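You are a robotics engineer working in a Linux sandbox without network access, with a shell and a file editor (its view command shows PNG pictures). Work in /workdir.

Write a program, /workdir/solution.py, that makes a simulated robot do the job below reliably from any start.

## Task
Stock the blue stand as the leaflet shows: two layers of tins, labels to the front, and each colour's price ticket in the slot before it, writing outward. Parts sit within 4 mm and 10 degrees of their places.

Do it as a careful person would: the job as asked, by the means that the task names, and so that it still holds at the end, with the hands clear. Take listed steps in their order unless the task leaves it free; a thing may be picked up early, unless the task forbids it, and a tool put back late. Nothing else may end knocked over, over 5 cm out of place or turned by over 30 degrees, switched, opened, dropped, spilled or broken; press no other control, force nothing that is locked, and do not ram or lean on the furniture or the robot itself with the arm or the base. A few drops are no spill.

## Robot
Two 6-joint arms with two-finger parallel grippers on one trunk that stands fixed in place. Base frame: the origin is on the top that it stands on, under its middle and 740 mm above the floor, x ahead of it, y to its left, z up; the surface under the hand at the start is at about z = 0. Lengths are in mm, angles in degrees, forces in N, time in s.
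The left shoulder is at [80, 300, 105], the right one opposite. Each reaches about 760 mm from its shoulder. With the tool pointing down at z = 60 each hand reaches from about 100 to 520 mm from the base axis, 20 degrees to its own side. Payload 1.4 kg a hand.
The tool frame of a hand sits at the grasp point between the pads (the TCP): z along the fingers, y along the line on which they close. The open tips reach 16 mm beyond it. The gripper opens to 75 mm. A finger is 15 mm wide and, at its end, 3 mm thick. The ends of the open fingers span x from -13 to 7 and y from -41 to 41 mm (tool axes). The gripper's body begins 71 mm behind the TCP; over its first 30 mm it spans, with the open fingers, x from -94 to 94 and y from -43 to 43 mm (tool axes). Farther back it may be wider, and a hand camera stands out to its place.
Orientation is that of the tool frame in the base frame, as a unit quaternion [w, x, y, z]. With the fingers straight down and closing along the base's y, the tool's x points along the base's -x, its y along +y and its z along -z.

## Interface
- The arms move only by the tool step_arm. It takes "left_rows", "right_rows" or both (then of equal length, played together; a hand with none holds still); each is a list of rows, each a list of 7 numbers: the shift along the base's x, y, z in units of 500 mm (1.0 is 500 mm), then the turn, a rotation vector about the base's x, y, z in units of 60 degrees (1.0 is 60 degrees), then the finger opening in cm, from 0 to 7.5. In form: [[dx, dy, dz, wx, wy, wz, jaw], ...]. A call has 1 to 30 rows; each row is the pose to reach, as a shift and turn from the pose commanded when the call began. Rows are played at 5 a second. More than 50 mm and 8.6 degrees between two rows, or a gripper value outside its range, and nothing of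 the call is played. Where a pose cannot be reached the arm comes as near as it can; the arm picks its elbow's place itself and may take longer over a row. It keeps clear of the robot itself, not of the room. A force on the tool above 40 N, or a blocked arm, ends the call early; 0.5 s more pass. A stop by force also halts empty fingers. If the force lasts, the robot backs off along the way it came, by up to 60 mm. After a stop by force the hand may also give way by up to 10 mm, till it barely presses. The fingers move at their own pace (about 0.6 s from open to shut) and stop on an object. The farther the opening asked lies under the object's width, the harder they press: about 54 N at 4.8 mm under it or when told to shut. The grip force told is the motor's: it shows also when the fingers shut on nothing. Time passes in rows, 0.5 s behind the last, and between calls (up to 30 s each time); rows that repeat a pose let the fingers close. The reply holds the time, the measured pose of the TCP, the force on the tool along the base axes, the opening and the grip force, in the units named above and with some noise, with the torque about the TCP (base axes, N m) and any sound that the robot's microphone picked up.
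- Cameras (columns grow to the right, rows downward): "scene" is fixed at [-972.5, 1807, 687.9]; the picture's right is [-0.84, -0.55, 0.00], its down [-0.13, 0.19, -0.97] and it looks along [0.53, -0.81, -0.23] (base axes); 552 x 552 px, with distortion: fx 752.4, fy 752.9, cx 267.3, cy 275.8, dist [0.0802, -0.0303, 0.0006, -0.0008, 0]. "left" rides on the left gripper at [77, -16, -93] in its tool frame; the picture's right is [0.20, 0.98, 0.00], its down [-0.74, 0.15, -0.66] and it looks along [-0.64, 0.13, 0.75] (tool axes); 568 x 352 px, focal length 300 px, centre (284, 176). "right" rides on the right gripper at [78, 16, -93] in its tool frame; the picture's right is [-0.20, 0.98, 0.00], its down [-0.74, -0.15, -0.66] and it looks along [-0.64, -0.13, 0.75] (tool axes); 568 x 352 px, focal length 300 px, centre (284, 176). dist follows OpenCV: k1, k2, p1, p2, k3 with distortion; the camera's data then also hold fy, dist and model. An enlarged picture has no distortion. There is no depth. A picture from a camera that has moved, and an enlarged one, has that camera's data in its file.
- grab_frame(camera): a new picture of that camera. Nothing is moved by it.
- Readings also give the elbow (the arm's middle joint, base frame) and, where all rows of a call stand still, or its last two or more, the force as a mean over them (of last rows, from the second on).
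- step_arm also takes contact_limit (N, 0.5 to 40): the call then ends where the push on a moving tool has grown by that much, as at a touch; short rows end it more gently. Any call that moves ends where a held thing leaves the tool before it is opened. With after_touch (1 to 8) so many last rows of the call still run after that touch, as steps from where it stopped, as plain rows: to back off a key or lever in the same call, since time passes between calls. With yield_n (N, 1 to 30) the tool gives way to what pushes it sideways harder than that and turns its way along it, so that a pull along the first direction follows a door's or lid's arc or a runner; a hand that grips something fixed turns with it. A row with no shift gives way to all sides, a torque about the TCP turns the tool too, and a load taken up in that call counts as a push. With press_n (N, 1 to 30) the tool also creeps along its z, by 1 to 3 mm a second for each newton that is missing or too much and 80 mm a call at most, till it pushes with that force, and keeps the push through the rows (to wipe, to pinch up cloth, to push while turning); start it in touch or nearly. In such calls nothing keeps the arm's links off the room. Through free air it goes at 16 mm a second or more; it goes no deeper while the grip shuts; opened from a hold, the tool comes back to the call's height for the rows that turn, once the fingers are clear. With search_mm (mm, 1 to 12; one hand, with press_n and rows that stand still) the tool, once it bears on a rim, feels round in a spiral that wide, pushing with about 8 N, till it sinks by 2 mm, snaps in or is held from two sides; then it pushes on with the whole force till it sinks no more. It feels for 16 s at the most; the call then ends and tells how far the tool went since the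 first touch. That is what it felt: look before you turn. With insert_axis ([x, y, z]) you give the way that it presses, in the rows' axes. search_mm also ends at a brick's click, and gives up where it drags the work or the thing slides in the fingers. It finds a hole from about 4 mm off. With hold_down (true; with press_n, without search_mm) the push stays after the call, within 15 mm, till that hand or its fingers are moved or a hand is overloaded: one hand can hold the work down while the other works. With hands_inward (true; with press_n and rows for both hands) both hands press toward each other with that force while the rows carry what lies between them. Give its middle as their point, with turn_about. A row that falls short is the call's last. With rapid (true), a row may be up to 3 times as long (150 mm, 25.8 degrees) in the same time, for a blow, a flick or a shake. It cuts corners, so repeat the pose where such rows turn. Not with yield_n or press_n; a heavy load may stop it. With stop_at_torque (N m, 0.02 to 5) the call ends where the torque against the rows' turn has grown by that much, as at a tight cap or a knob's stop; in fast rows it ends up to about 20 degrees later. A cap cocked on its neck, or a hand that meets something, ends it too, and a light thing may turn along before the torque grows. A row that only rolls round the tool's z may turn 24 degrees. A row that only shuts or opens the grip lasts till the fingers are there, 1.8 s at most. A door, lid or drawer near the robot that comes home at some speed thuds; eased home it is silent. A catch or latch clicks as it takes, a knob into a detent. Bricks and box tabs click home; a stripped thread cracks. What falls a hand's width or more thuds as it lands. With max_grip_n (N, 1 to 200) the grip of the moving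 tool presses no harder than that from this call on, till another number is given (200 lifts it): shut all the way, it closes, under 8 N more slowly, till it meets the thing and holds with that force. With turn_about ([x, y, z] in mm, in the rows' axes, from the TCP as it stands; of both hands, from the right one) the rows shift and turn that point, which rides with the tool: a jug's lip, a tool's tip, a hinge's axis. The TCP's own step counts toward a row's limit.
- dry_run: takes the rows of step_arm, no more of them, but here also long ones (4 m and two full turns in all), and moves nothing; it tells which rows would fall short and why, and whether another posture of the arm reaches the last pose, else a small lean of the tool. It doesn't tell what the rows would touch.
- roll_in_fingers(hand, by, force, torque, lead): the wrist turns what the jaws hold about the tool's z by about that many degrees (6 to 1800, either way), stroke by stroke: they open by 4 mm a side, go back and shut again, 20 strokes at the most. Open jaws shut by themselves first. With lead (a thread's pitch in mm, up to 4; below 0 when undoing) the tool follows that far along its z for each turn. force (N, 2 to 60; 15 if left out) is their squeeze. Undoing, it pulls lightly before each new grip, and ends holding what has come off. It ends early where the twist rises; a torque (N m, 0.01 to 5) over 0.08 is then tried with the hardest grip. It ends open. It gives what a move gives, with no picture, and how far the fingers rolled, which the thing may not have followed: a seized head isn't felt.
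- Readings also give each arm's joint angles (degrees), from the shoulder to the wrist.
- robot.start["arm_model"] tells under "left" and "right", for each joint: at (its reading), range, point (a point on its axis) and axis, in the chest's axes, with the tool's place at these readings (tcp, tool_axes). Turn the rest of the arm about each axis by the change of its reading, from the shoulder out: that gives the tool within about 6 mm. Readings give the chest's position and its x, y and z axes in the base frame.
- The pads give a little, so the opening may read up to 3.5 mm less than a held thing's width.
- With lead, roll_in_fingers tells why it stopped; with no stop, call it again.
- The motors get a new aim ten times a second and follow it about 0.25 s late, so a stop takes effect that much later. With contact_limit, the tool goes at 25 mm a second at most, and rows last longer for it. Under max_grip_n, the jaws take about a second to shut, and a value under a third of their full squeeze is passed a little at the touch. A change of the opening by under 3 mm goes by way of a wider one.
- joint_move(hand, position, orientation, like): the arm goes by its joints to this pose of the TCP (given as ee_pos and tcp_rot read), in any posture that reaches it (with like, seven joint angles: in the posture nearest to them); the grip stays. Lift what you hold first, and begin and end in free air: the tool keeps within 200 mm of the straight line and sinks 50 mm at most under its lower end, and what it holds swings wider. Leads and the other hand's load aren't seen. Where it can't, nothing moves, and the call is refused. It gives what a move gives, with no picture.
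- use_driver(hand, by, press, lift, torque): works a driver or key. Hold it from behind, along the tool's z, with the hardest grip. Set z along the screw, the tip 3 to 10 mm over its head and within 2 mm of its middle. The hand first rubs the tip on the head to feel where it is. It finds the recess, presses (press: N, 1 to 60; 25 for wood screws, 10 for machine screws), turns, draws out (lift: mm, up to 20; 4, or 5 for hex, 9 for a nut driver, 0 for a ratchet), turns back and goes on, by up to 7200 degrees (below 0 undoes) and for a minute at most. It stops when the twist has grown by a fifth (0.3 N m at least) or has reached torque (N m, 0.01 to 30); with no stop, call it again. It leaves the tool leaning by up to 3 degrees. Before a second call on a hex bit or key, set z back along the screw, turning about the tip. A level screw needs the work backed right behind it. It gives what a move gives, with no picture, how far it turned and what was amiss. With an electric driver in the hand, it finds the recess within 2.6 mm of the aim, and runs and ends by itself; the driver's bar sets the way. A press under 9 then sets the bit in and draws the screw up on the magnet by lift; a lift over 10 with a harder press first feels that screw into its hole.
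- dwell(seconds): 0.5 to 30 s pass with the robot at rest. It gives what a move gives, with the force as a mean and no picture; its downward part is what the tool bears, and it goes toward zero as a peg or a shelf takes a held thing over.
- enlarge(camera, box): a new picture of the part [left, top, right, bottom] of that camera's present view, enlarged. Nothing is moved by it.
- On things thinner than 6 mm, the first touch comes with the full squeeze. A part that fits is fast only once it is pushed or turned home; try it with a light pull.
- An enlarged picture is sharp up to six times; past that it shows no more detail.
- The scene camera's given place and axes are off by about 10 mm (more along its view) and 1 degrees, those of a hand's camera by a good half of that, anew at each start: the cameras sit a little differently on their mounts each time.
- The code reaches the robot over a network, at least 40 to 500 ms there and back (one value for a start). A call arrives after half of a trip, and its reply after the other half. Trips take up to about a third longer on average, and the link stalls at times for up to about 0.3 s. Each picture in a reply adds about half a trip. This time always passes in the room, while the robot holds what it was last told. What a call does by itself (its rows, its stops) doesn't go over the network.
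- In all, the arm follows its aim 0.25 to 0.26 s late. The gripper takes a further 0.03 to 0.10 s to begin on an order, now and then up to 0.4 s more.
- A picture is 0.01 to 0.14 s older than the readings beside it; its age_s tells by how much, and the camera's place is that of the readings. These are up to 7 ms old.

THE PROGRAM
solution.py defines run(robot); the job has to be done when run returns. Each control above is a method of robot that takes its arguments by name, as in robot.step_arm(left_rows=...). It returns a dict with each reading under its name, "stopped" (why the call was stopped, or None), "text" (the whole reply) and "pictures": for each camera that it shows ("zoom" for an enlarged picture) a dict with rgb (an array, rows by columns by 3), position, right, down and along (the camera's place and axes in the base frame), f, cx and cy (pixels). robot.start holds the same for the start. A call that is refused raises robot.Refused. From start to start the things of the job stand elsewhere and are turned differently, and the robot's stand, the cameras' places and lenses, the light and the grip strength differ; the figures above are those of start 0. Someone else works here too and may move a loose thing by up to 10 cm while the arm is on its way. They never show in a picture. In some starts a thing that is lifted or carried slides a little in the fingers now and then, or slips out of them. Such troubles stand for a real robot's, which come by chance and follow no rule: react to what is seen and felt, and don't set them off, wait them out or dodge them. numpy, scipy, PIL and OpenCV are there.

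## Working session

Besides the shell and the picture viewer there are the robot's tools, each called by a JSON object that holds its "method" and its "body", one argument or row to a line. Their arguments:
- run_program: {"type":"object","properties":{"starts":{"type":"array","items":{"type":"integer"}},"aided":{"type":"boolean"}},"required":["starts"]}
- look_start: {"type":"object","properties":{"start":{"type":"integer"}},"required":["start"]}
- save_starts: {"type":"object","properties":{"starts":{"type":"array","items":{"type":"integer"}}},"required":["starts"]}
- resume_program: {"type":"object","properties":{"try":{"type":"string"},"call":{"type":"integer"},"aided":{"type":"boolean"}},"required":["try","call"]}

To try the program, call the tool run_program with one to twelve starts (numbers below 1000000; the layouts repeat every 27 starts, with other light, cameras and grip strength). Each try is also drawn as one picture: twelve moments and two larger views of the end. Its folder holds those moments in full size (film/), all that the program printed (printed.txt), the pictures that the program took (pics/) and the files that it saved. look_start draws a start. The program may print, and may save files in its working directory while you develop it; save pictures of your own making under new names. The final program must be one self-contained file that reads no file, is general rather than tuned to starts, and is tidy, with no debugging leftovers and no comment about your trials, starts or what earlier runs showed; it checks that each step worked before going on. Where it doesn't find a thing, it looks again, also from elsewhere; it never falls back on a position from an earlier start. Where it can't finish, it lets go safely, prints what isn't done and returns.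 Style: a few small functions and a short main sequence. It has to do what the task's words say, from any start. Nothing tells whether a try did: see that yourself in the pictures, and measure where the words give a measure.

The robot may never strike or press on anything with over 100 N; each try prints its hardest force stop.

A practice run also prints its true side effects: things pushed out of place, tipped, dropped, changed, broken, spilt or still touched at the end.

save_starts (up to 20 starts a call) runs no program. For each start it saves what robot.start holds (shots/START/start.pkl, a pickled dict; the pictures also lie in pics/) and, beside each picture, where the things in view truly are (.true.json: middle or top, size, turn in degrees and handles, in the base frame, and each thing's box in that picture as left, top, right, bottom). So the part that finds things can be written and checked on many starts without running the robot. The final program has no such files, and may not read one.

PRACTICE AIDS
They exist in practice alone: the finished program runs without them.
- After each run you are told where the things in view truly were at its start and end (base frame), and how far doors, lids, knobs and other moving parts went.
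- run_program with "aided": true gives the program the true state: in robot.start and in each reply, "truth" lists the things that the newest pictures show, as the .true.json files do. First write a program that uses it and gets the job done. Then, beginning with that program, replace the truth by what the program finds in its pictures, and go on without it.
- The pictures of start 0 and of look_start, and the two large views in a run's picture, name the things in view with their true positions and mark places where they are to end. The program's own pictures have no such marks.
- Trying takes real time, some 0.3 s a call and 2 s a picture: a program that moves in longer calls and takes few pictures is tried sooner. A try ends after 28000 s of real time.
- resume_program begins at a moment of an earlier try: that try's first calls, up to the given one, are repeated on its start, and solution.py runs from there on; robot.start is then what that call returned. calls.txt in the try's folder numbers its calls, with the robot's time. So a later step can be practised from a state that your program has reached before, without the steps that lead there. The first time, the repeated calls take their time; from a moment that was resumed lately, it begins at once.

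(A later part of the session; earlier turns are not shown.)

```bash
cd /workdir; cat dev/g2.py dev/state.py dev/fake.py dev/truth.py dev/show.py
```

```text
from lib import *
np.set_printoptions(precision=1,suppress=True,linewidth=200)
R=[]
for d in sorted(glob.glob('runs/02*')+glob.glob('runs/019*')):
    try: L=pickle.load(open(d+'/log.pkl','rb'))
    except Exception: continue
    for e in L:
        if e['e']=='play':
            b=BASE[e['arm']];A=links(b,e['aims'][-1])[-1];T=links(b,e['reading'])[-1];side=1 if e['arm']=='left' else -1
            h=np.array(HAND)*[1,side,1,1];dist=distance(placed(b,PARKED_ARM[:1]),apply(A,h[:,:3]))-h[:,3]
            R.append((dist.min(),dist.argmin(),norm((A-T)[:3,3]),d[5:],e['n'],e['arm'][0],(A-b)[:3,3],A[:3,2],A[:3,0],e['aims'][-1]/DEG,norm(e['o'][e['arm']+'_ft_force']),e['load']))
print(len(R));last=None
for r in sorted(R,key=lambda r:r[0])[:60]:
    if last==(r[3],r[1]): continue
    last=r[3],r[1];print('%.0f #%d miss %.0f'%r[:3],*r[3:10])
print();seen=set()
for r in R:
    if r[2]>9+5*r[11] and (r[3],r[5],r[1]) not in seen: seen.add((r[3],r[5],r[1]));print('%.0f #%d miss %.0f'%r[:3],*r[3:10],'F %.0f'%r[10],r[11])
# the state of a logged run at a call, for the planner
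from fake import *
def restore(d,n):
    s=int(d.rstrip('/').split('start')[-1]);job,st,sy=make(s%27);L=pickle.load(open(d+'/log.pkl','rb'));S=[e for e in L if e['e']=='snap']
    e=[e for e in S if e['n']>n][0];job.things=[(FallenTin if c=='Tin' and T[2,2]<.99 else globals()[c])(k,T) for c,k,T in e['things']]
    for arm in job.arms: arm.params=[e for e in S if e['arm']==arm.name and e['n']<=n][-1]['params']
    G=goals();job.stages=[farthest_first(G[0],job.arms)]+[farthest_first(G[1],job.arms)]*any(t.pose[2,3]>140 for t in job.things)
    first=[e for e in S if len([1 for c,k,T in e['things'] if c=='Tin'])==16][0]
    job.vacated=[T for c,k,T in first['things'] if c=='Tin' and not any(t.near(T,20) for t in job.things)]
    return job
if __name__=='__main__':
    job=restore(sys.argv[1],int(sys.argv[2]));tk=job.take;t0=time.time()
    def take(arm,thing,hold): print(arm.name,thing,thing.fallen,(thing.pose@hold)[:3,:3].T[1:].round(2).tolist(),'%ds'%(time.time()-t0),end=' -> ');tk(arm,thing,hold);job.last=thing
    job.take=take
    for _ in range(12):
        if not any(t.fallen for t in job.things): break
        job.advance(next(filter(None,map(job.missing,job.stages)),[])*(len(sys.argv)<4));print(job.last.pose[:3,3].round(),job.last.pose[:3,2].round(1))
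# planner test without pictures: python3 dev/fake.py [t] starts...
from lay import *
TR=[(0,-84,-370,-35),(0,64,-454,-22),(1,-82,-287,-28),(1,-8,-328,-23),(1,-9,-412,69),(2,-84,-452,-21),(3,66,-286,33),(3,66,-370,50)]
TL=[(0,-59,445,22),(0,84,359,59),(1,-65,280,45),(2,84,275,-61),(2,9,319,-9),(2,89,441,4),(3,14,402,-17),(3,-62,364,14)]
def full(s):
    sy,T=layout(s);out=[]
    for tp,sg in ((TR,-1),(TL,1)):
        tp=np.array(tp,float);A=[t for t in T if t.pose[1,3]*sg>0];z=np.array([complex(*t.pose[:2,3]) for t in A]);w=tp[:,1]+1j*tp[:,2];best=None
        for a in np.arange(-15,16,1.):
            r=np.exp(1j*a*DEG)
            for i in np.nonzero(tp[:,0]==A[0].kind)[0]:
                p=(w-w[i])*r+z[0];e=sum(abs(p[tp[:,0]==t.kind]-zz).min() for t,zz in zip(A,z))
                if best is None or e<best[0]: best=e,p,a
        out+=[Tin(int(k),shift(p.real,p.imag,47.75)@turn(2,(y+best[2])*DEG)) for (k,_,_,y),p in zip(tp,best[1])]
    A={tuple(a['centre']):a for f in glob.glob(f'shots/{s}/pics/*.true.json') for t in [json.load(open(f))] for a in (t['things'] if isinstance(t,dict) else t) if 'ticket' in a['name']}
    A=sorted(A.values(),key=lambda a:-a['centre'][1]);T=shift(A[0]['centre'][0]-310,A[0]['centre'][1]-sy,29)@turn(2,(A[0]['yaw']+90)*DEG)
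    i=min(range(4),key=lambda i:abs(T[1,3]+(i-1.5)*100)) if norm(np.subtract(A[0]['centre'],A[-1]['centre']))<290 else 0
    return sy,out+[Ticket(k,T@shift(y=(i-j)*100)) for j,k in enumerate((1,3,0,2))]
class R: pass
def make(s,seed=0):
    rg=np.random.default_rng(s+100*seed);sy,tins=full(s);rb=R();rb.start=pickle.load(open(f'shots/{s}/start.pkl','rb'));job=Job(rb);job.things=tins;st=dict(rows=0,ops=[],minc=99)
    for arm in job.arms:
        arm.params=USUAL.copy();arm.params[:2]=float(os.environ.get('BX',63+rg.normal()*8))-60-5,-sy-50+rg.normal()*4;arm.params[9:12]=rg.normal(size=3)*2.5*DEG;arm.sights=[1];arm.reading=arm.aim=PARKED
        def play(aims,arm=arm,**o):
            T=links(arm.nominal,np.vstack([arm.aim,aims]))[-1];d=to_vector(inv(T[:-1])@T[1:]);assert norm(d[:,:3]).max()<50 and norm(d[:,3:]).max()<8.6*DEG and len(aims)<=30,(norm(d[:,:3]).max(),norm(d[:,3:]).max()/DEG,len(aims))
            arm.reading=arm.aim=aims[-1];st['rows']+=len(aims)+4;arm.gap=max(arm.jaw,53 if not hasattr(job,'cur') else job.cur.WIDTH)
            if arm.held: arm.held.pose=arm.tool@inv(arm.hold)
        arm.play=play;arm.snap=lambda things:type('P',(),dict(hand=[],camera=np.eye(4)))
    job.discover=job.locate=job.measure=job.catch_up=job.check_hold=lambda *a:None
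    def forget(t,r):
        if t.fallen and t.near(Tin.at_rest(t),8,7): job.note(Tin(t.kind,t.pose))
    job.forget=forget;adv=job.advance
    def advance(goals):
        n=len(st['ops']);adv(goals)
        if all(o=='!' for o in st['ops'][n:]): raise KeyError('no way')
    job.advance=advance;job.goal=None
    take=job.take;choose=job.best_plan
    def tk(arm,thing,hold):
        job.cur=thing;st['ops'].append('%s%s%d'%('grYO'[thing.kind],arm.name[0].upper(),round(np.arctan2(-hold[2,0],-hold[2,2])/DEG))+'F'*thing.fallen);return take(arm,thing,hold)
    def ch(goal,spare):
        if spare<4: st['ops'].append('!')
        job.goal=goal;job.before=list(job.things);return choose(goal,spare)
    job.take=tk;job.best_plan=ch
    return job,st,sy
Thing.fit=lambda *a:True
PLAY*=0;SAG*=0
def goals():
    lower, upper = ([Tin(k // 2, shift(0, (3.5 - k) * PITCH, z)) for k in range(8)] for z in LEVELS[1:])
    return lower,upper,[Ticket(k, Ticket(k, shift(SLOT_X, y, Ticket.LEVEL)).at_rest()) for k, y in enumerate(SLOT_YS)]
if __name__=='__main__':
  only=sys.argv[1]=='t'
  for s in map(int,sys.argv[1+only:]):
    job,st,sy=make(s,int(os.environ.get('SEED',0)));t0=time.time();G=goals()
    if only: job.things=G[0]+G[1]+job.things[-4:]
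    try:
        for g in G: job.stages.append(farthest_first(g,job.arms) if g is not G[2] else tightest_first(g,job.arms,job.things));job.fill();st['ops'].append('|')
        r='ok'
    except (Trouble,KeyError) as e: r='FAIL %s %s'%(e,job.goal)
    print(s,sy,r,len(st['ops']),'%ds cpu %ds'%(st['rows']/5,time.time()-t0),' '.join(st['ops']),flush=True)
from show import *
def standy(d):
    s=int(d.rstrip('/').split('start')[-1]);from lay import layout
    return layout(s%27)[0]
def truths(e,sy):
    return [(KIND[a['name']],shift(a['centre'][0]-310,a['centre'][1]-sy,a['centre'][2])@turn(2,(a['yaw']+90)*DEG),a) for a in e['truth'] or [] if a['name'] in KIND]
def matched(dirs):
    out=[]
    for d in dirs:
        L,S=opened(d);sy=standy(d)
        for f in L:
            if f['e']=='fit' and f['shape']=='Tin':
                e=S[f['n']];c=[T for k,T,a in truths(e,sy) if k==f['kind'] and norm((T-f['pose'])[:3,3])<15]
                if c:
                    T=c[0].copy()
                    if not f['held']: T[2,3]=LEVELS[abs(LEVELS-T[2,3]).argmin()]
                    out.append((d,e,f,T))
    return out
def stats(R):
    np.set_printoptions(precision=1)
    for name,sel in (('tray near',lambda e,f,T:not f['held'] and T[2,3]<50 and norm((e['camera']-T)[:3,3])<220),('tray far',lambda e,f,T:not f['held'] and T[2,3]<50 and norm((e['camera']-T)[:3,3])>=220),('l1',lambda e,f,T:not f['held'] and 50<T[2,3]<70),('l2',lambda e,f,T:not f['held'] and T[2,3]>100),('held low',lambda e,f,T:f['held'] and T[2,3]<100),('held high',lambda e,f,T:f['held'] and T[2,3]>100)):
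      for arm in ('left','right'):
        A=[(e,f,T) for d,e,f,T in R if sel(e,f,T) and e['arm']==arm];ok=[a for a in A if a[1]['ok']]
        if len(ok)<3: continue
        E=np.array([np.r_[(f['pose']-T)[:3,3],((yaw(f['pose'])-yaw(T))/DEG+180)%360-180,((f['pose']-T)[:3,3]@(T-e['camera'])[:3,3])/norm((T-e['camera'])[:3,3])] for e,f,T in ok])
        print('%-10s %-5s %3d/%3d'%(name,arm,len(ok),len(A)),'mean',E.mean(0),'sd',E.std(0),'max',abs(E).max(0),'q %.2f'%np.mean([f['q'][1] for e,f,T in ok]))
    for k in range(4): print(k,np.round([g([((yaw(f['pose'])-yaw(T))/DEG+180)%360-180 for d,e,f,T in R if f['ok'] and f['kind']==k and f['held']==h] or [0]) for h in (0,1) for g in (np.mean,np.std)],1),end='; ')
    print()
if __name__=='__main__': stats(matched(sys.argv[1:]))
# python3 dev/show.py rundir out.png cols scale n n n ...   (n = call numbers of snaps); overlays the fits
from lib import *
def opened(d):
    L=pickle.load(open(d+'/log.pkl','rb'));S=[e for e in L if e['e']=='snap']
    fs=sorted([f for f in glob.glob(d+'/pics/*.png') if not os.path.basename(f).startswith('000') and 'scene' not in f and 'zoom' not in f],key=lambda f:int(os.path.basename(f).split('_')[0]))
    for e,f in zip(S,fs): e['file']=f;assert e['arm'] in f
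    return L,{e['n']:e for e in S}
def hand(e):
    a=Arm.__new__(Arm);a.gap=e['gap'];return placed(inv(e['mount']),a.hand_solids())
def pic(e): return Picture(load(e['file']),e['camera'],hand(e))
def shown(L,e,k=2,fits=True):
    p=pic(e);im=cv2.resize(p.rgb.clip(0,255).astype(np.uint8),None,fx=k,fy=k,interpolation=cv2.INTER_CUBIC);M=inv(p.camera)
    if fits:
        if e['sight'] is not None: draw(p,M,stand_edges(p,M,p.hand),None,k,im)
        for f in L:
            if f['e']=='fit' and f['n']==e['n']:
                t=globals()[f['shape']](f['kind'],f['pose']);M=inv(p.camera)@t.pose;E=t.edges(p,M);draw(p,M,E,np.full(len(E),f['ok']),k,im)
    cv2.putText(im,'%d %s'%(e['n'],e['arm']),(5,25),0,.8,(255,255,0),2);return im
if __name__=='__main__':
    L,S=opened(sys.argv[1]);c=int(sys.argv[3]);k=float(sys.argv[4]);ims=[]
    for n in sys.argv[5:]:
        e=S[min(S,key=lambda m:abs(m-abs(int(n))))];ims.append(cv2.resize(shown(L,e,2,int(n)>0),None,fx=k/2,fy=k/2,interpolation=cv2.INTER_AREA))
    ims+=[0*ims[0]]*(-len(ims)%c);save(np.vstack([np.hstack(ims[i:i+c]) for i in range(0,len(ims),c)]),sys.argv[2])
```

```bash
cd /workdir; ls runs | tail -14; for s in 242 244 222 235; do echo == $s; grep -n -B2 -A8 'PRINT' runs/021_start$s/say.txt | cut -c1-170 | grep -v '      miss' | head -70; done
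```

```text
020_start210
020_start214
021_start216
021_start219
021_start222
021_start226
021_start229
021_start232
021_start235
021_start238
021_start240
021_start242
021_start244
021_start247
== 242
60- 566 230 take r Tin green (52.9 -454.9 46.0 y-21.1 t0.1) tilt 28 True gap 52.8
61- 573 231 STOP stopped in row 27 (right hand): the held thing left the tool; the commanded pose is now the measured one
62: 573 231 PRINT leave: it slipped out of the fingers
63- 575 232    forget green tin at y -455, z 47 30
64- 595 239 inspect 3 views [[], [], [], [1.5]]
65- 595 239 search Ticket 0 views [[3, 4, 4, 4], [1, 2, 1, 1]] []
66- 616 245 search Tin 2 views [[4, 4, 4, 4], [1, 2, 1, 1]] ['(-11.6 140.8 46.2 y-87.9 t93.6)']
67- 637 253    hold [-0.1 -0.3  0.2 -0.  -0.2 -0.2] (216, 0.86) touch [ 0.2  0.3 -0.2]
68- 637 253 take l Tin yellow (-25.0 326.6 48.9 y-6.4 t0.2) tilt 20 True gap 52.9
69- 642 255    hold [ 0.   0.2  0.2 -0.1 -0.  -0.1] (219, 0.88) touch [0.8 0.4 0.2]
70- 645 257    hold [-0.   0.   0.1 -0.1  0.   0. ] (222, 0.89) touch [-0.4 -0.  -0.1]
--
96- 799 327 STOP stopped in row 10 (left hand): the held thing left the tool; the commanded pose is now the measured one
97- 799 327 take l FallenTin green (2.8 111.4 42.2 y-1.3 t89.0) tilt -50 False gap 0.0
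98: 799 327 PRINT take: it slipped out of the fingers
99- 802 329    forget green tin at y 107, z 42 30
100- 802 329 inspect 0 views []
101- 802 329 search Ticket 0 views [[3, 4, 4, 4], [1, 2, 1, 1]] []
102- 810 332 search Tin 1 views [[4, 4, 4, 4], [1, 2, 1, 1]] ['(8.3 96.4 43.8 y-1.5 t90.0)']
103- 829 339    hold [-1.4  0.5 -1.3  2.2  3.3  0.1] (32, 0.3) touch [ 0.  -0.1  0.1]
104- 829 339 take l FallenTin green (8.3 96.4 43.8 y-1.5 t90.0) tilt -50 True gap 52.6
105- 836 341    hold [ 0.5  0.3  0.3  0.9 -1.3  0.3] (80, 0.73) touch [ 0.6 -0.2 -0.2]
106- 839 343    hold [-0.   1.5 -1.9  0.6 -0.  -0.4] (90, 0.82) touch [ 0.3  0.1 -0.3]
== 244
5- 216  78 STOP stopped in row 10 (left hand): the held thing left the tool; the commanded pose is now the measured one
6- 216  78 take l Tin orange (8.2 425.4 48.6 y-16.3 t0.2) tilt 10 False gap 0.0
7: 216  78 PRINT take: it slipped out of the fingers
8- 218  80    forget orange tin at y 426, z 47 30
9- 228  84 inspect 2 views [[], [], [], [], []]
10- 228  84 search Ticket 0 views [[4, 4, 4, 4], [1, 1, 1, 1]] []
11- 228  84 search Tin 0 views [[4, 4, 4, 4], [1, 1, 1, 1]] []
12- 238  90    hold [-0.1 -0.1  1.4  0.1 -0.4  0.1] (234, 0.92) touch [ 0.2 -0.1 -0.1]
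13- 238  90 take l Tin orange (7.3 426.1 48.0 y-18.6 t0.4) tilt 20 True gap 52.9
14- 242  92    hold [ 0.2  0.  -0.   0.  -0.1 -0. ] (217, 0.86) touch [0.3 0.1 0.6]
15- 245  94    hold [-0.3 -0.1  0.2 -0.1  0.  -0.1] (218, 0.86) touch [-0.6 -0.5  0.3]
--
124- 770 387 take l Tin green (80.0 383.2 47.8 y57.4 t0.3) tilt 20 True gap 52.8
125- 773 388 STOP stopped in row 12 (left hand): the held thing left the tool; the commanded pose is now the measured one
126: 773 388 PRINT leave: it slipped out of the fingers
127- 774 389    forget green tin at y 382, z 47 30
128- 785 393 inspect 2 views [[], [], [0.6], [3.4]]
129- 785 393 search Ticket 0 views [[3, 4, 4, 4], [1, 1, 1, 1]] []
130- 835 411 search Tin 7 views [[4, 4, 4, 4], [1, 1, 1, 1]] ['(11.7 473.2 31.3 y87.7 t90.7)']
131- 853 419    hold [-0.1 -0.6 -0.8  0.5 -0.1  0.8] (149, 0.78) touch [0. 0. 0.]
132- 853 419 take l FallenTin green (11.7 473.2 31.3 y87.7 t90.7) tilt -62 True gap 52.5
133- 856 421    hold [-0.5 -0.   1.5 -0.3 -0.5  1.2] (160, 0.85) touch [0. 0. 0.]
134- 858 423    hold [ 0.  -0.  -0.1  0.  -0.  -0.3] (157, 0.83) touch [0. 0. 0.]
--
165-1007 500 STOP stopped in row 10 (left hand): the held thing left the tool; the commanded pose is now the measured one
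166-1007 500 take l Tin yellow (80.3 308.4 47.6 y-48.7 t0.2) tilt 20 False gap 0.0
167:1007 500 PRINT take: it slipped out of the fingers
168-1008 501    forget yellow tin at y 308, z 47 30
169-1008 501 inspect 0 views []
170-1008 501 search Ticket 0 views [[4, 4, 3, 4], [1, 1, 1, 1]] []
171-1016 506 search Tin 2 views [[4, 4, 4, 4], [1, 1, 1, 1]] []
172-1030 514    hold [-0.3 -0.   0.5  0.1 -0.4 -0. ] (230, 0.93) touch [ 0.2 -0.  -0.3]
173-1030 514 take l Tin yellow (80.1 306.1 47.5 y-47.2 t0.5) tilt 20 True gap 52.7
174-1034 516    hold [ 0.1  0.  -0.1  0.1  0.   0.1] (228, 0.92) touch [ 0.8 -0.   0.6]
175-1036 518    hold [-0.   0.   0.1 -0.  -0.   0. ] (231, 0.94) touch [-0.6 -0.   0.2]
--
223-1263 648 take l Tin red (-73.9 309.5 48.7 y50.3 t0.3) tilt 28 True gap 52.8
224-1266 649 STOP stopped in row 14 (left hand): the held thing left the tool; the commanded pose is now the measured one
225:1266 649 PRINT leave: it slipped out of the fingers
226-1268 650    forget red tin at y 308, z 47 30
227-1279 655 inspect 2 views [[], [0.1], [1.5]]
228-1279 655 search Ticket 0 views [[4, 3, 4, 4], [1, 1, 1, 1]] []
229-1285 658 search Tin 1 views [[4, 4, 4, 4], [1, 1, 1, 1]] ['(32.5 351.7 30.9 y126.4 t89.8)']
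230-1301 665    hold [ 0.5 -0.7  0.4 -3.  -1.6  0.7] (180, 0.88) touch [0. 0. 0.]
231-1301 665 take l FallenTin red (32.5 351.7 30.9 y126.4 t89.8) tilt 76 True gap 52.9
232-1310 668    hold [-0.  -0.2  0.  -0.2 -0.2 -0.3] (166, 0.81) touch [0. 0. 0.]
233-1312 670    hold [ 0.  -0.   0.   0.1 -0.2 -0.1] (165, 0.82) touch [0. 0. 0.]
--
258-1466 741 inspect 4 views [[1.4], [0.4], [0.6], [1.7], [0.9], [1.3], [0.7], [1.3]]
259-1480 746 take r Ticket yellow (-165.9 -198.2 26.2 y-5.8 t0.3) tilt 10 False gap 17.9
260:1480 746 PRINT take: something is in the way
261-1500 755    hold [-0.1 -1.4  0.2 -0.7 -0.4  0.2] (103, 1.0) touch [-1.  -0.2  0.4]
262-1500 755 take l Ticket green (-156.0 -98.1 27.9 y-4.7 t0.9) tilt 15 True gap 2.1
263-1503 757    hold [-0.1 -0.1 -0.1 -0.2 -0.  -0.2] (101, 0.97) touch [-0.6 -0.  -0. ]
264-1506 759    hold [-0.   0.4 -0.2  0.4  0.2 -0. ] (105, 1.0) touch [-0.4 -0.5 -0. ]
267-1514 765    left at (-73.6 167.2 30.6 y0.1 t5.4) (79, 1.0) OK 
268-1532 772    hold [ 0.6 -0.2  0.6 -0.  -0.2  0.2] (103, 1.0) touch [-0.1 -0.2 -0.1]
== 222
89- 714 316 STOP stopped in row 10 (right hand): the held thing left the tool; the commanded pose is now the measured one
90- 714 316 take r Tin orange (28.4 -370.0 48.9 y50.7 t0.1) tilt 20 False gap 0.2
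91: 714 316 PRINT take: it slipped out of the fingers
92- 715 317    forget orange tin at y -370, z 47 30
93- 725 320 inspect 1 views [[]]
94- 725 320 search Ticket 0 views [[4, 4, 4, 3], [1, 1, 1, 1]] []
95- 743 326 search Tin 2 views [[4, 4, 4, 4], [1, 1, 1, 1]] []
96- 761 335    hold [ 0.3 -0.1  0.7 -0.1 -0.1  0.2] (232, 0.91) touch [-0.3 -0.1 -0.4]
97- 761 335 take r Tin orange (20.7 -364.9 48.9 y46.8 t0.0) tilt 20 True gap 52.6
98- 764 337    hold [-0.1 -0.1  0.1 -0.1 -0.  -0.2] (225, 0.88) touch [-0.1 -0.4 -0. ]
99- 766 339    hold [ 0.1  0.  -0.1  0.1  0.   0.1] (209, 0.82) touch [-0.  -0.6 -0.1]
--
131- 925 426 STOP stopped in row 10 (right hand): the held thing left the tool; the commanded pose is now the measured one
132- 925 426 take r Tin yellow (-119.3 -456.2 47.2 y-20.5 t0.3) tilt -15 False gap 0.2
133: 925 426 PRINT take: it slipped out of the fingers
134- 926 427    forget yellow tin at y -455, z 47 30
135- 926 427 inspect 0 views []
136- 926 427 search Ticket 0 views [[4, 4, 3, 4], [1, 1, 1, 1]] []
137- 946 434 search Tin 2 views [[4, 4, 4, 4], [1, 1, 1, 1]] []
138- 959 441    hold [-0.1 -0.8  1.3 -0.3 -0.5  2.1] (115, 0.75) touch [ 0.  -0.3 -0.2]
139- 959 441 take r Tin yellow (-115.1 -456.0 46.6 y-14.0 t0.3) tilt -15 True gap 53.0
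140- 969 444    hold [ 0.1 -0.1 -0.2  0.2  0.1  0.6] (122, 0.78) touch [-0.1 -0.5  0. ]
141- 973 447    hold [-0.3 -0.   0.  -0.1  0.3  0.4] (133, 0.88) touch [ 0.   0.9 -0.4]
== 235
66- 681 288 STOP stopped in row 10 (left hand): the held thing left the tool; the commanded pose is now the measured one
67- 681 288 take l Tin yellow (-15.5 340.2 49.7 y-4.9 t0.3) tilt 20 False gap 0.0
68: 681 288 PRINT take: it slipped out of the fingers
69- 684 290    forget yellow tin at y 339, z 47 30
70- 694 295 inspect 2 views [[], [], []]
71- 694 295 search Ticket 0 views [[4, 4, 4, 4], [1, 1, 1, 1]] []
72- 694 295 search Tin 0 views [[4, 4, 4, 4], [1, 1, 1, 1]] []
73- 711 302    hold [-0.4 -0.4 -0.3 -0.3 -0.3 -0. ] (212, 0.85) touch [-0.   0.4 -0.3]
74- 711 302 take l Tin yellow (-14.4 340.6 47.3 y-3.3 t0.2) tilt 20 True gap 52.9
75- 715 304    hold [ 0.   0.1  0.1 -0.   0.  -0.1] (210, 0.84) touch [0.5 0.2 0.7]
76- 718 306    hold [ 0.   0.1  0.1 -0.  -0.   0.1] (216, 0.86) touch [ 0.9  0.2 -0.3]
--
101- 868 382 STOP stopped in row 10 (right hand): the held thing left the tool; the commanded pose is now the measured one
102- 868 382 take r Tin orange (12.8 -284.7 49.5 y33.8 t0.3) tilt 20 False gap 0.2
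103: 868 382 PRINT take: it slipped out of the fingers
104- 869 383    forget orange tin at y -285, z 47 30
105- 878 387 inspect 2 views [[0.8], []]
106- 878 387 search Ticket 0 views [[4, 4, 4, 4], [1, 1, 1, 1]] []
107- 878 387 search Tin 0 views [[4, 4, 4, 4], [1, 1, 1, 1]] []
108- 892 393    hold [-0.9 -0.4 -0.  -0.1 -0.2 -0.4] (208, 0.87) touch [0.3 0.1 0.5]
109- 892 393 take r Tin orange (18.9 -287.2 47.9 y31.9 t0.3) tilt 20 True gap 52.7
110- 897 395    hold [ 0.1 -0.1  0.  -0.  -0.1 -0.2] (220, 0.91) touch [ 0.3 -0.8 -0.1]
111- 900 397    hold [-0.1 -0.   0.  -0.   0.1  0. ] (220, 0.91) touch [-0.  -0.1 -0.2]
--
134-1011 459 STOP stopped in row 10 (left hand): the held thing left the tool; the commanded pose is now the measured one
135-1011 459 take l Tin yellow (64.2 300.4 48.3 y-56.0 t0.5) tilt 20 False gap 0.0
136:1011 459 PRINT take: it slipped out of the fingers
137-1013 461    forget yellow tin at y 301, z 47 30
138-1018 463 inspect 1 views [[0.8]]
139-1018 463 search Ticket 0 views [[4, 4, 3, 4], [1, 1, 1, 1]] []
140-1032 467 search Tin 1 views [[4, 4, 4, 4], [1, 1, 1, 1]] []
141-1051 476    hold [-0.7 -0.1  0.3  0.4 -0.3  0.1] (239, 0.92) touch [ 0.3  0.1 -0.1]
142-1051 476 take l Tin yellow (61.3 304.2 46.9 y-57.3 t0.2) tilt 20 True gap 52.7
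143-1055 478    hold [-0.1 -0.   0.  -0.   0.  -0.1] (240, 0.93) touch [ 0.5 -0.1  0.1]
144-1058 480    hold [ 0.  0. -0.  0.  0.  0.] (240, 0.93) touch [-0.3 -0.2  0.6]
```

```bash
cd /workdir; export OMP_NUM_THREADS=1 PYTHONPATH=$PYTHONPATH:dev; timeout 300 python3 dev/g2.py | cut -c1-200; grep -n -A40 'ticket' runs/021_start247/say.txt | cut -c1-150 | head -90
```

```text
16339
-4 #10 miss 23 021_start244 746 r [ 84.7  47.1 -53.3] [ 0.   0.1 -1. ] [-0.1 -1.  -0.1] [ 36.7 -38.8 132.1  81.8  -6.3 -45.3]
-4 #10 miss 27 021_start238 515 r [115.3 -44.8 -34.1] [ 0.1 -0.  -1. ] [-1.   0.1 -0.1] [-16.3 -28.6 123.8  79.6   1.2  -9.5]
2 #4 miss 4 021_start232 576 r [ 95.3  -6.7 -52.1] [-0.1  0.2 -1. ] [-0.1 -1.  -0.2] [  0.5 -36.6 130.9  89.1 -12.3 -84.3]
5 #4 miss 1 019_start114 517 r [ 91.   62.7 -51. ] [-0.   0.3 -0.9] [-0.  -0.9 -0.3] [ 27.4 -41.4 132.4  80.9 -17.4 -58.9]
5 #10 miss 1 020_start198 637 r [ 88.2  52.9 -51.9] [-0.   0.1 -1. ] [-0.  -1.  -0.1] [ 36.6 -35.3 130.5  82.1  -8.2 -50.6]
5 #4 miss 1 019_start114 518 r [ 91.3  63.1 -50.6] [-0.   0.3 -0.9] [-0.  -0.9 -0.3] [ 27.4 -41.3 132.3  80.9 -17.5 -59. ]
5 #10 miss 1 019_start117 607 r [ 88.5  52.4 -52.2] [-0.   0.1 -1. ] [-0.1 -1.  -0.1] [ 36.3 -35.1 130.5  82.   -8.1 -50.6]
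5 #10 miss 2 020_start198 636 r [ 88.3  53.  -52.2] [-0.   0.1 -1. ] [-0.1 -1.  -0.1] [ 36.3 -35.2 130.5  82.   -8.3 -50.8]
5 #10 miss 2 019_start117 606 r [ 88.6  52.9 -52.4] [-0.   0.1 -1. ] [-0.1 -1.  -0.1] [ 36.2 -35.1 130.5  81.9  -8.3 -50.8]
6 #4 miss 1 021_start222 574 r [ 91.1  64.8 -53.1] [-0.   0.3 -0.9] [-0.  -0.9 -0.3] [ 28.4 -41.3 132.8  80.  -17.3 -58.3]
6 #10 miss 7 020_start207 559 l [153.2 -22.3 -67.4] [-0.1  0.  -1. ] [-1.   0.3  0.1] [-10.4  -4.9 117.8  74.7  -0.9   4.2]
7 #5 miss 1 019_start114 501 r [ 88.1 -48.6 -50.4] [-0.  -0.1 -1. ] [ 0.   1.  -0.1] [-39.9 -34.2 130.   83.3   5.2  51.5]
7 #5 miss 7 021_start222 555 r [ 87.5 -49.3 -51.1] [-0.  -0.1 -1. ] [ 0.   1.  -0.1] [-40.3 -34.3 130.2  83.1   5.2  51. ]
7 #5 miss 1 019_start114 502 r [ 88.5 -48.1 -50.9] [-0.1 -0.1 -1. ] [ 0.   1.  -0.1] [-39.7 -33.8 130.   83.2   5.1  51.6]
7 #10 miss 6 020_start207 557 l [155.1 -22.6 -68. ] [-0.1  0.  -1. ] [-1.   0.3  0.1] [-10.5  -4.9 117.8  74.2  -0.9   4.5]
7 #5 miss 1 021_start222 558 r [ 87.8 -50.2 -50.7] [-0.  -0.1 -1. ] [ 0.   1.  -0.1] [-40.2 -34.2 130.1  83.1   5.5  51.3]
7 #10 miss 7 020_start207 556 l [154.9 -23.6 -68. ] [-0.1  0.  -1. ] [-1.   0.3  0.1] [-10.4  -4.9 117.8  74.2  -0.6   4.2]
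7 #4 miss 1 021_start222 575 r [ 91.9  65.7 -53.6] [-0.   0.3 -0.9] [-0.  -0.9 -0.3] [ 29.  -41.2 132.9  79.5 -17.  -57.7]
7 #10 miss 7 020_start207 560 l [155.5 -24.5 -65.6] [-0.1  0.  -1. ] [-1.   0.3  0.1] [-10.3  -5.3 117.5  74.6  -0.1   4.4]
8 #10 miss 1 020_start191 564 r [ 91.6  29.8 -53. ] [-0.1 -0.3 -0.9] [-0.1 -0.9  0.3] [ 48.9 -15.8 127.2  84.5   9.4 -31. ]
9 #10 miss 1 021_start240 505 l [ 136.2 -127.3   17.1] [ 0.4 -0.2 -0.9] [-0.7  0.6 -0.4] [-48.1 -32.8 115.6  73.   -8.2  -9.7]
9 #10 miss 2 021_start242 166 r [ 121.3 -119.8   19.1] [ 0.4 -0.1 -0.9] [-0.9  0.1 -0.4] [-52.4 -34.8 115.5  79.8 -18.2 -43.7]
10 #10 miss 1 020_start191 565 r [ 92.8  28.7 -51.1] [-0.1 -0.3 -0.9] [-0.1 -0.9  0.3] [ 48.7 -15.8 126.9  84.9   9.8 -31.3]
11 #10 miss 1 021_start232 596 r [103.6  81.2 -54.4] [-0.1  0.2 -1. ] [-0.1 -1.  -0.2] [ 35.1 -29.9 128.6  76.  -13.6 -49.1]
11 #10 miss 2 019_start117 622 r [ 91.5 150.5 -50.7] [-0.   0.1 -1. ] [-0.1 -1.  -0.1] [ 60.  -16.6 120.2  70.3  -5.4 -26.5]
11 #10 miss 2 021_start235 561 l [164.8 -55.6 -36.6] [ 0.2 -0.3 -0.9] [-0.6  0.7 -0.3] [-13.9 -27.1 123.6  69.9  13.9  37.1]
11 #10 miss 2 020_start214 442 r [168.1  45.2  17.5] [ 0.2  0.4 -0.9] [-0.6 -0.7 -0.5] [  2.4 -31.3 114.4  80.6 -23.5 -44.4]
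12 #10 miss 2 019_start117 621 r [ 91.6 151.  -51. ] [-0.   0.1 -1. ] [-0.1 -1.  -0.1] [ 60.  -16.6 120.3  70.1  -5.4 -26.6]
12 #10 miss 1 020_start198 653 r [ 92.5 150.7 -50.9] [-0.   0.1 -1. ] [-0.1 -1.  -0.1] [ 59.8 -16.5 120.2  70.2  -5.4 -26.8]
12 #10 miss 1 021_start235 562 l [165.3 -55.6 -36.7] [ 0.2 -0.3 -0.9] [-0.6  0.7 -0.3] [-14.  -26.7 123.4  69.9  13.9  37.1]
13 #10 miss 2 020_start189 521 l [147.9 -39.7  18.1] [ 0.2 -0.4 -0.9] [-0.5  0.8 -0.5] [ -4.  -37.1 116.4  84.5  21.7  52.4]
13 #10 miss 2 020_start198 652 r [ 93.3 150.8 -50.8] [-0.   0.1 -1. ] [-0.  -1.  -0.1] [ 59.7 -16.6 120.2  70.1  -5.3 -27.3]
13 #10 miss 2 020_start192 119 r [167.2 -16.5 -36.9] [ 0.5  0.4 -0.8] [-0.7 -0.4 -0.6] [-24.9 -37.3 130.8  68.7 -31.  -53.2]
13 #10 miss 1 021_start226 431 l [176.9 -70.6 -32.4] [ 0.2 -0.3 -0.9] [-0.6  0.7 -0.3] [-18.5 -25.9 122.3  66.5  11.4  30.7]
13 #10 miss 3 020_start192 118 r [167.4 -15.9 -37.6] [ 0.5  0.4 -0.8] [-0.7 -0.4 -0.6] [-25.1 -36.8 130.8  68.7 -31.5 -53.5]
13 #4 miss 1 020_start207 674 r [105.2  51.3 -49.6] [ 0.   0.2 -1. ] [-0.  -1.  -0.2] [ 33.9 -36.3 130.3  79.9  -6.8 -55.1]

324 #10 miss 15 019_start108 149 l [ 237.5 -483.9    4.5] [ 0.2 -0.6 -0.8] [-0.2  0.8 -0.6] [-63.7  37.3  49.5  56.8   2.6   8. ] F 4 1.0
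275 #8 miss 17 019_start109 285 l [ 236.4 -320.4   87.9] [ 0.5  0.  -0.9] [-0.9  0.  -0.5] [-59.2  22.2  49.   93.9 -25.6 -55.8] F 11 1.0
283 #5 miss 38 019_start109 327 r [236.1 333.3  -2.9] [ 0.6 -0.1 -0.8] [-0.8  0.2 -0.6] [63.2 21.3 72.5 74.1 34.7 72.6] F 13 1.0
284 #8 miss 35 019_start109 331 r [237.4 332.3  -1.8] [ 0.6 -0.1 -0.8] [-0.8  0.2 -0.6] [62.2 21.3 71.9 74.5 33.  72. ] F 14 1.0
246 #10 miss 19 019_start109 356 r [236.1  -2.  399.3] [ 1. -0.  0.] [ 0.  0. -1.] [  0.1 -35.7  66.2  56.7   1.5   2.5] F 7 1.0
244 #10 miss 18 019_start111 488 l [295.2 -88.9 316.5] [ 0.8 -0.5 -0.4] [ 0.4  0.9 -0.4] [-17.1 -24.7  69.   67.6  13.6  72.5] F 6 1.0
123 #2 miss 12 019_start117 539 r [ 197.7 -130.8   69.6] [ 0.3  0.2 -0.9] [-0.5 -0.8 -0.3] [-37.3 -12.2  89.5  96.9 -20.  -92. ] F 2 0.0
435 #8 miss 10 019_start121 114 r [229.3 606.1  80. ] [-0.1  0.9 -0.3] [-1.  -0.1  0.1] [ 57.4  49.5  42.1  23.7 -36.5  80. ] F 9 0.0
391 #10 miss 16 019_start121 165 l [ 240.8 -553.8   18.4] [ 0.2 -0.7 -0.7] [-0.3  0.6 -0.7] [-64.9  51.   26.2  59.4   5.5  -1.3] F 9 1.0
263 #1 miss 213 019_start133 87 r [395.8 154.  269. ] [ 0.7 -0.  -0.7] [-0.1  1.  -0.1] [22.5 15.8 24.4 97.4 17.7 97.6] F 0 0.0
263 #10 miss 208 019_start133 316 r [227.9 408.5  88.4] [ 0.1  0.4 -0.9] [-0.2 -0.9 -0.4] [ 59.3  38.5  23.5  93.7  -8.9 -17.7] F 6 0.0
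271 #10 miss 16 020_start189 510 r [240.4  88.9 367.3] [ 0.8  0.6 -0.2] [ 0.4 -0.8 -0.5] [ 13.8 -28.   59.   74.4 -23.3 -64.8] F 8 1.0
277 #10 miss 17 020_start191 515 r [288.   52.1 365.4] [ 0.9  0.4 -0.2] [ 0.2 -0.9 -0.4] [ 14.5 -25.   61.8  67.3  -6.4 -67.4] F 4 1.0
316 #10 miss 15 020_start192 125 r [231.5 476.9   3.6] [ 0.2  0.6 -0.8] [-0.3 -0.7 -0.6] [62.4 35.6 52.3 56.4 -6.5 -3.9] F 12 1.0
177 #10 miss 20 020_start192 297 l [ 224.5 -289.5   90.9] [ 0.1 -0.4 -0.9] [-0.2  0.9 -0.4] [-50.1  11.3  62.4  84.7  11.5  27.1] F 1 0.0
249 #10 miss 492 020_start194 251 l [ 222.5 -396.2   96.1] [ 0.1 -0.4 -0.9] [-0.2  0.9 -0.4] [-60.   33.   30.9  91.    6.7  18.3] F 2 0.0
169 #10 miss 9 020_start194 797 r [170.1 297.7 -42.4] [ 0.1  0.1 -1. ] [-0.  -1.  -0.1] [ 63.6  19.5  81.5  72.7   0.6 -24.6] F 8 0.0
262 #8 miss 291 020_start195 206 l [ 227.6 -317.3   85.5] [ 0.4 -0.  -0.9] [-0.9 -0.1 -0.4] [-57.8  17.2  56.2  89.2 -20.6 -57.6] F 1 0.0
100 #10 miss 265 020_start195 500 r [184.4 175.8  94.4] [ 0.2  0.3 -0.9] [-0.6 -0.7 -0.3] [42.9 -9.3 81.9 88.4 -2.8 -6.2] F 1 0.0
110 #3 miss 128 020_start198 140 r [224.2  13.2  81.2] [ 0.2 -0.3 -0.9] [-0.1  0.9 -0.3] [  7.6 -15.9  89.8  98.1  20.3  89.7] F 2 0.0
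341 #10 miss 24 020_start198 176 l [ 257.5 -488.4   69.8] [ 0.1 -0.6 -0.8] [ 0.1  0.8 -0.6] [-61.3  41.5  28.7  71.3   9.9  27.7] F 5 1.0
185 #10 miss 37 020_start200 292 r [226.1 283.5  88.2] [ 0.1  0.3 -1. ] [-0.1 -1.  -0.3] [ 52.   18.2  53.   94.8  -6.3 -30.4] F 1 0.0
162 #10 miss 46 020_start200 328 l [ 222.7 -283.    -0.9] [ 0.1 -0.5 -0.8] [-0.3  0.8 -0.5] [-46.7   3.1  94.9  54.2  16.5  20.8] F 16 1.0
272 #10 miss 13 020_start202 138 l [ 246.1 -396.8  -43.7] [ 0.  -0.6 -0.8] [ 0.   0.8 -0.6] [-55.   25.3  77.5  47.1  16.5  30.3] F 4 0.0
324 #10 miss 15 020_start204 223 r [216.5 493.2  95.6] [ 0.2  0.6 -0.7] [-0.2 -0.7 -0.7] [65.3 36.2 32.7 69.4 -5.3 -7.3] F 3 1.0
352 #8 miss 15 020_start204 379 r [292.6 448.   92.6] [ 0.5  0.4 -0.7] [-0.7 -0.2 -0.6] [59.  35.8 33.8 71.1 15.1 33.5] F 3 1.0
181 #10 miss 48 020_start207 528 r [185.3 337.3 103.5] [ 0.1  0.5 -0.9] [-0.1 -0.9 -0.5] [ 59.5  10.   62.7  79.   -9.4 -21. ] F 1 0.0
84 #10 miss 17 020_start207 561 l [152.9 -21.6  40. ] [-0.1  0.  -1. ] [-1.   0.3  0.1] [-10.  -12.9  98.4  98.   -0.6   4.7] F 2 1.0
289 #1 miss 15 020_start207 588 l [ 417.9 -120.9  -21.4] [ 0.1 -0.7 -0.7] [ 0.2 -0.6  0.7] [  4.5  33.8  76.7  70.2  48.2 -97.7] F 3 1.0
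255 #10 miss 389 020_start214 93 r [232.8 317.2  85.8] [ 0.4  0.1 -0.9] [-0.9 -0.1 -0.4] [56.7 17.6 55.7 87.2 17.6 45. ] F 1 0.0
103 #10 miss 206 020_start214 395 l [ 182.8 -180.4   93.3] [-0.  -0.4 -0.9] [ 0.   0.9 -0.4] [-41.5  -7.1  79.9  93.8  16.   48.9] F 2 0.0
320 #10 miss 15 021_start216 136 l [ 235.8 -484.1    1.1] [ 0.1 -0.6 -0.8] [-0.1  0.8 -0.6] [-62.3  36.7  51.6  55.5  10.4  18.9] F 3 1.0
229 #4 miss 17 021_start216 354 r [386.6 -14.  274.9] [ 0.9  0.3 -0.4] [ 0.1 -0.9 -0.5] [ -7.1 -13.7  71.9  55.9 -25.  -66.8] F 2 1.0
315 #10 miss 15 021_start219 130 r [231.6 476.3   1.7] [ 0.2  0.6 -0.8] [-0.3 -0.7 -0.6] [62.5 35.2 53.4 55.5 -6.3 -4.7] F 8 1.0
321 #10 miss 15 021_start219 430 l [ 295.3 -109.8  409. ] [ 0.8 -0.5 -0.2] [ 0.4  0.8 -0.4] [-23.7 -13.8  42.8  73.8   8.   70.6] F 11 1.0
228 #4 miss 17 021_start222 513 r [285.9 -12.1 279.8] [ 0.9  0.2 -0.4] [ 0.2 -1.  -0.1] [ -4.7 -33.7  82.8  66.9 -18.6 -93.6] F 2 1.0
320 #10 miss 17 021_start226 123 l [ 227.3 -486.8    8.9] [ 0.1 -0.6 -0.8] [-0.2  0.8 -0.6] [-62.7  35.1  53.   54.1  10.8  12.7] F 9 1.0
249 #10 miss 16 021_start226 401 r [342.5  62.6 299.4] [ 0.9 -0.1 -0.4] [-0.1  0.9 -0.5] [ 13.5 -17.9  67.7  64.4  20.2  68.3] F 8 1.0
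389 #10 miss 15 021_start229 136 l [ 239.2 -552.9   11. ] [ 0.2 -0.7 -0.7] [-0.3  0.7 -0.7] [-64.8  52.4  24.6  61.    6.7   0.6] F 4 1.0
318 #10 miss 17 021_start235 169 l [ 234.9 -478.9    2. ] [ 0.2 -0.6 -0.8] [-0.3  0.8 -0.6] [-62.5  36.   52.3  55.6   6.    6.2] F 3 1.0
116 #2 miss 14 021_start235 288 l [230.  -12.9  73.4] [ 0.1 -0.4 -0.9] [ 0.2  0.9 -0.4] [  2.  -13.9  90.   98.9  21.7  99. ] F 1 0.0
209 #3 miss 14 021_start238 448 r [365.7  17.3 215.9] [ 0.8 -0.4 -0.5] [-0.   0.7 -0.7] [ 12.6 -13.3  76.7  62.9  34.8  63.3] F 3 1.0
-4 #10 miss 27 021_start238 515 r [115.3 -44.8 -34.1] [ 0.1 -0.  -1. ] [-1.   0.1 -0.1] [-16.3 -28.6 123.8  79.6   1.2  -9.5] F 1 0.0
314 #10 miss 16 021_start242 133 l [ 236.7 -476.4    1.8] [ 0.1 -0.6 -0.8] [-0.1  0.8 -0.6] [-61.2  36.9  50.5  58.1  12.3  17.9] F 3 1.0
169 #10 miss 11 021_start244 78 l [262.4  76.8  72.2] [ 0.1 -0.1 -1. ] [-0.5  0.9 -0.1] [11.9  1.8 76.1 99.3  7.  71.3] F 4 0.0
-4 #10 miss 23 021_start244 746 r [ 84.7  47.1 -53.3] [ 0.   0.1 -1. ] [-0.1 -1.  -0.1] [ 36.7 -38.8 132.1  81.8  -6.3 -45.3] F 1 0.0
236 #5 miss 15 021_start247 434 r [337.4  93.3 269.7] [ 0.8  0.  -0.6] [-0.3  0.9 -0.3] [ 13.1 -12.1  61.7  75.5   9.3  73. ] F 6 1.0
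331 #10 miss 9 021_start247 592 l [  78.5 -533.6  -32. ] [-0.1 -0.7 -0.7] [ 0.1  0.7 -0.7] [-78.7  33.6  66.5  39.   14.   16.8] F 3 0.0
180:1077 542 PRINT leave: the ticket does not go into its slot
181-1080 545    hold [ 0.1 -0.2 -0.  -0.6  0.1  0.1] (43, 1.0) touch [ 0.4  0.3 -0.4]
182-1083 547    hold [-0.   0.1 -0.   0.1 -0.   0. ] (43, 1.0) touch [-0.7 -0.5 -0.5]
183-1086 549       miss [ 0.1 -2.  -6.3] F [0.7, -0.5, 2.9]
184-1089 551       miss [ 0.6 -0.7 -5.8] F [1.2, -1.9, 2.5]
185-1092 553       miss [-0.8 -1.2 -5.9] F [0.7, -1.3, 3.7]
186-1096 555       miss [-0.2 -0.8 -5.5] F [1.9, -2.2, 3.3]
187-1099 557       miss [ 0.2 -1.1 -6. ] F [0.5, -0.4, 2.8]
188-1102 559       miss [ 0.8 -1.1 -6. ] F [0.5, -0.1, 3.5]
189-1106 561       miss [ 1.1 -1.4 -5.6] F [0.0, -0.7, 3.8]
190-1109 563       miss [-0.  -0.1 -6.1] F [0.2, -0.7, 4.1]
191:1109 563 PRINT leave: the ticket does not go into its slot
192-1113 566    hold [-0.   0.1  0.   0.1  0.2 -0.1] (43, 1.0) touch [ 0.2  0.2 -0.1]
193-1116 568    hold [-0.   0.   0.   0.2 -0.2  0. ] (43, 1.0) touch [-0.6 -0.5 -0.6]
194-1119 570       miss [ 1.2 -0.2 -6.1] F [-0.7, 0.7, 4.9]
195-1122 572       miss [-0.9 -0.7 -6.3] F [0.1, 1.6, 7.6]
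196-1125 574       miss [ 1.3 -0.5 -5.8] F [0.0, 0.0, 3.5]
197-1129 576       miss [-0.6 -1.2 -5.8] F [0.1, 0.7, 2.4]
198-1132 578       miss [-0.7 -1.2 -5.5] F [1.5, -1.4, 4.1]
199-1135 580       miss [ 0.1  0.3 -5.7] F [0.8, -1.3, 3.5]
200-1139 582       miss [ 0.6  0.1 -6. ] F [-0.1, -0.5, 2.9]
201-1142 584       miss [ 0.4 -0.4 -5.6] F [0.2, -0.1, 1.7]
202:1142 584 PRINT leave: the ticket does not go into its slot
203-1146 587    hold [ 0.1 -0.2  0.  -0.3 -0.1  0.1] (43, 1.0) touch [0. 0. 0.]
204-1150 590    hold [ 0.1  0.   0.   0.2 -0.2 -0. ] (26, 0.96) touch [ 1.4  0.5 -0.3]
205-1154 592       miss [-0.3 -5.5 -4.9] F [0.7, -1.1, 2.7]
206-1157 594       miss [-0.5 -3.1 -5.1] F [0.1, -3.4, 3.4]
207-1161 596       miss [-1.1 -0.4 -5.2] F [-1.1, 5.7, -0.7]
208-1164 598       miss [ 0.7  0.2 -5.4] F [-0.8, 2.0, 0.0]
209-1167 600       miss [-0.5 -2.3 -4.9] F [0.5, -1.9, 1.7]
210-1171 602       miss [ 0.4 -2.  -4.8] F [0.3, -1.2, 1.3]
211-1174 604       miss [-2.4  0.3 -4.4] F [0.3, -1.0, 1.5]
212-1177 606       miss [ 1.  -2.2 -5.6] F [0.4, -0.5, 0.6]
213:1177 606 PRINT leave: the ticket does not go into its slot
214-1184 609    hold [-0.  -0.2  0.  -0.5  0.2  0.1] (43, 1.0) touch [0. 0. 0.]
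215-1186 611    hold [-0.   0.5 -0.7 -0.4  0.   0. ] (35, 1.0) touch [ 1.1  0.4 -0.1]
216-1190 613       miss [  0.2   0.4 -13.4] F [0.1, -1.4, 0.4]
217-1191 614       miss [ 1.2 -1.   1. ] F [-0.1, -0.4, 2.6]
218-1195 617    left at (-164.6 -198.2 27.3 y-9.5 t0.2) (74, 1.0) OK 
219-1195 617 DOUBT ALL []
220:1195 617    forget red ticket at y 99, z 28 30
221:1195 617    forget orange ticket at y 0, z 26 30
222:1195 617    forget green ticket at y -96, z 27 30
223:1195 617    forget yellow ticket at y -198, z 27 30
224-1236 632 search Ticket 5 views [[4, 4, 4, 4], [1, 1, 1, 1]] []
225-1236 632 search Tin 0 views [[4, 4, 4, 4], [1, 1, 1, 1]] []
226-1259 641    hold [-0.3 -0.8  0.8 -0.   0.3  0.3] (37, 1.0) touch [0. 0. 0.]
227-1259 641 take l Ticket yellow (-164.8 -196.1 27.1 y-9.3 t0.0) tilt 40 True gap 1.9
228-1262 643    hold [ 0.1 -0.2 -0.  -0.4 -0.1  0.1] (38, 1.0) touch [-0.7 -0.  -0.1]
229-1265 645    hold [ 0.1 -0.3  0.1 -0.3 -0.1  0.1] (37, 1.0) touch [-0.4 -0.6 -0.2]
230-1268 647       miss [-0.6 -0.1 -5.1] F [0.6, 0.9, 3.3]
231-1272 649       miss [-0.3 -1.8 -8.7] F [0.2, 0.2, 1.3]
232-1273 650       miss [ 0.6 -1.8 -0.3] F [0.0, -0.5, 0.4]
233-1277 653    left at (-73.4 -54.3 30.5 y0.0 t4.8) (78, 1.0) OK 
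234-1286 659    hold [-0.2 -0.5  0.1 -0.5  0.1  0.7] (60, 1.0) touch [-0.7  0.1  0.2]
235-1286 659 take l Ticket green (-149.5 -97.4 27.2 y-8.6 t0.3) tilt 15 True gap 2.1
236-1289 661    hold [ 0.   0.1 -0.1  0.6  0.   0. ] (60, 1.0) touch [-1.  -0.4  0.2]
237-1292 663    hold [ 0.1 -0.1 -0.1 -0.6 -0.2 -0. ] (60, 1.0) touch [-0.3 -0.8  0.1]
238-1295 665       miss [ 0.9  0.1 -6. ] F [0.7, 0.2, 6.5]
239-1298 667       miss [ 0.2 -0.1 -5.7] F [-0.1, -1.1, 5.5]
240-1302 669       miss [  0.5  -1.5 -10.2] F [2.2, -1.2, 2.6]
241-1303 670       miss [ 0.7 -2.7 -1.7] F [-0.6, -0.7, 1.2]
242-1307 673    left at (-73.7 166.7 30.8 y0.0 t5.1) (81, 1.0) OK 
243-1326 681    hold [-0.4 -0.3 -0.5 -0.  -0.  -0.7] (89, 1.0) touch [-0.5  0.1 -0. ]
244-1326 681 take r Ticket orange (-134.2 1.4 27.4 y-8.7 t0.2) tilt 15 True gap 1.8
245-1328 683    hold [ 0.   0.  -0.2 -0.1  0.  -0.1] (88, 1.0) touch [-0.5  0.1  0.3]
246-1331 685    hold [-0.3 -0.3  0.2  0.2  0.3  0.5] (98, 1.0) touch [-0.3  0.5 -0.1]
247-1334 687       miss [ 0.4  0.9 -8.9] F [1.2, 0.2, 0.8]
248-1336 688       miss [ 0.2  0.4 -1.2] F [-0.2, -0.8, 4.3]
249-1339 691    left at (-71.5 -167.2 30.8 y-0.1 t0.8) (96, 1.0) OK 
250-1350 697    hold [-0.2  0.2 -0.1 -0.4  0.  -0.6] (92, 1.0) touch [-0.6  0.  -0. ]
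251-1350 697 take r Ticket red (-118.4 100.8 26.4 y-9.1 t0.1) tilt 5 True gap 2.0
252-1352 699    hold [ 0.   0.1 -0.1 -0.4 -0.  -0.1] (91, 1.0) touch [0.1 0.1 0.4]
253-1355 701    hold [-0.3 -0.1  0.   0.1  0.3  0.6] (94, 1.0) touch [-0.4  0.3  0.3]
254-1359 703       miss [  0.2   1.2 -10.6] F [1.2, 1.8, 1.2]
255-1360 704       miss [ 0.5  0.3 -1.2] F [-0.2, -0.8, 2.2]
256-1363 707    left at (-73.8 54.6 30.6 y0.0 t5.1) (80, 1.0) OK 
257-1416 726 inspect 8 views [[0.4], [1.3], [2.0], [1.4], [0.3], [1.3], [0.1], [2.2], [1.0], [1.5], [2.8], [0.7]]
258-1424 728 cpu 52
```

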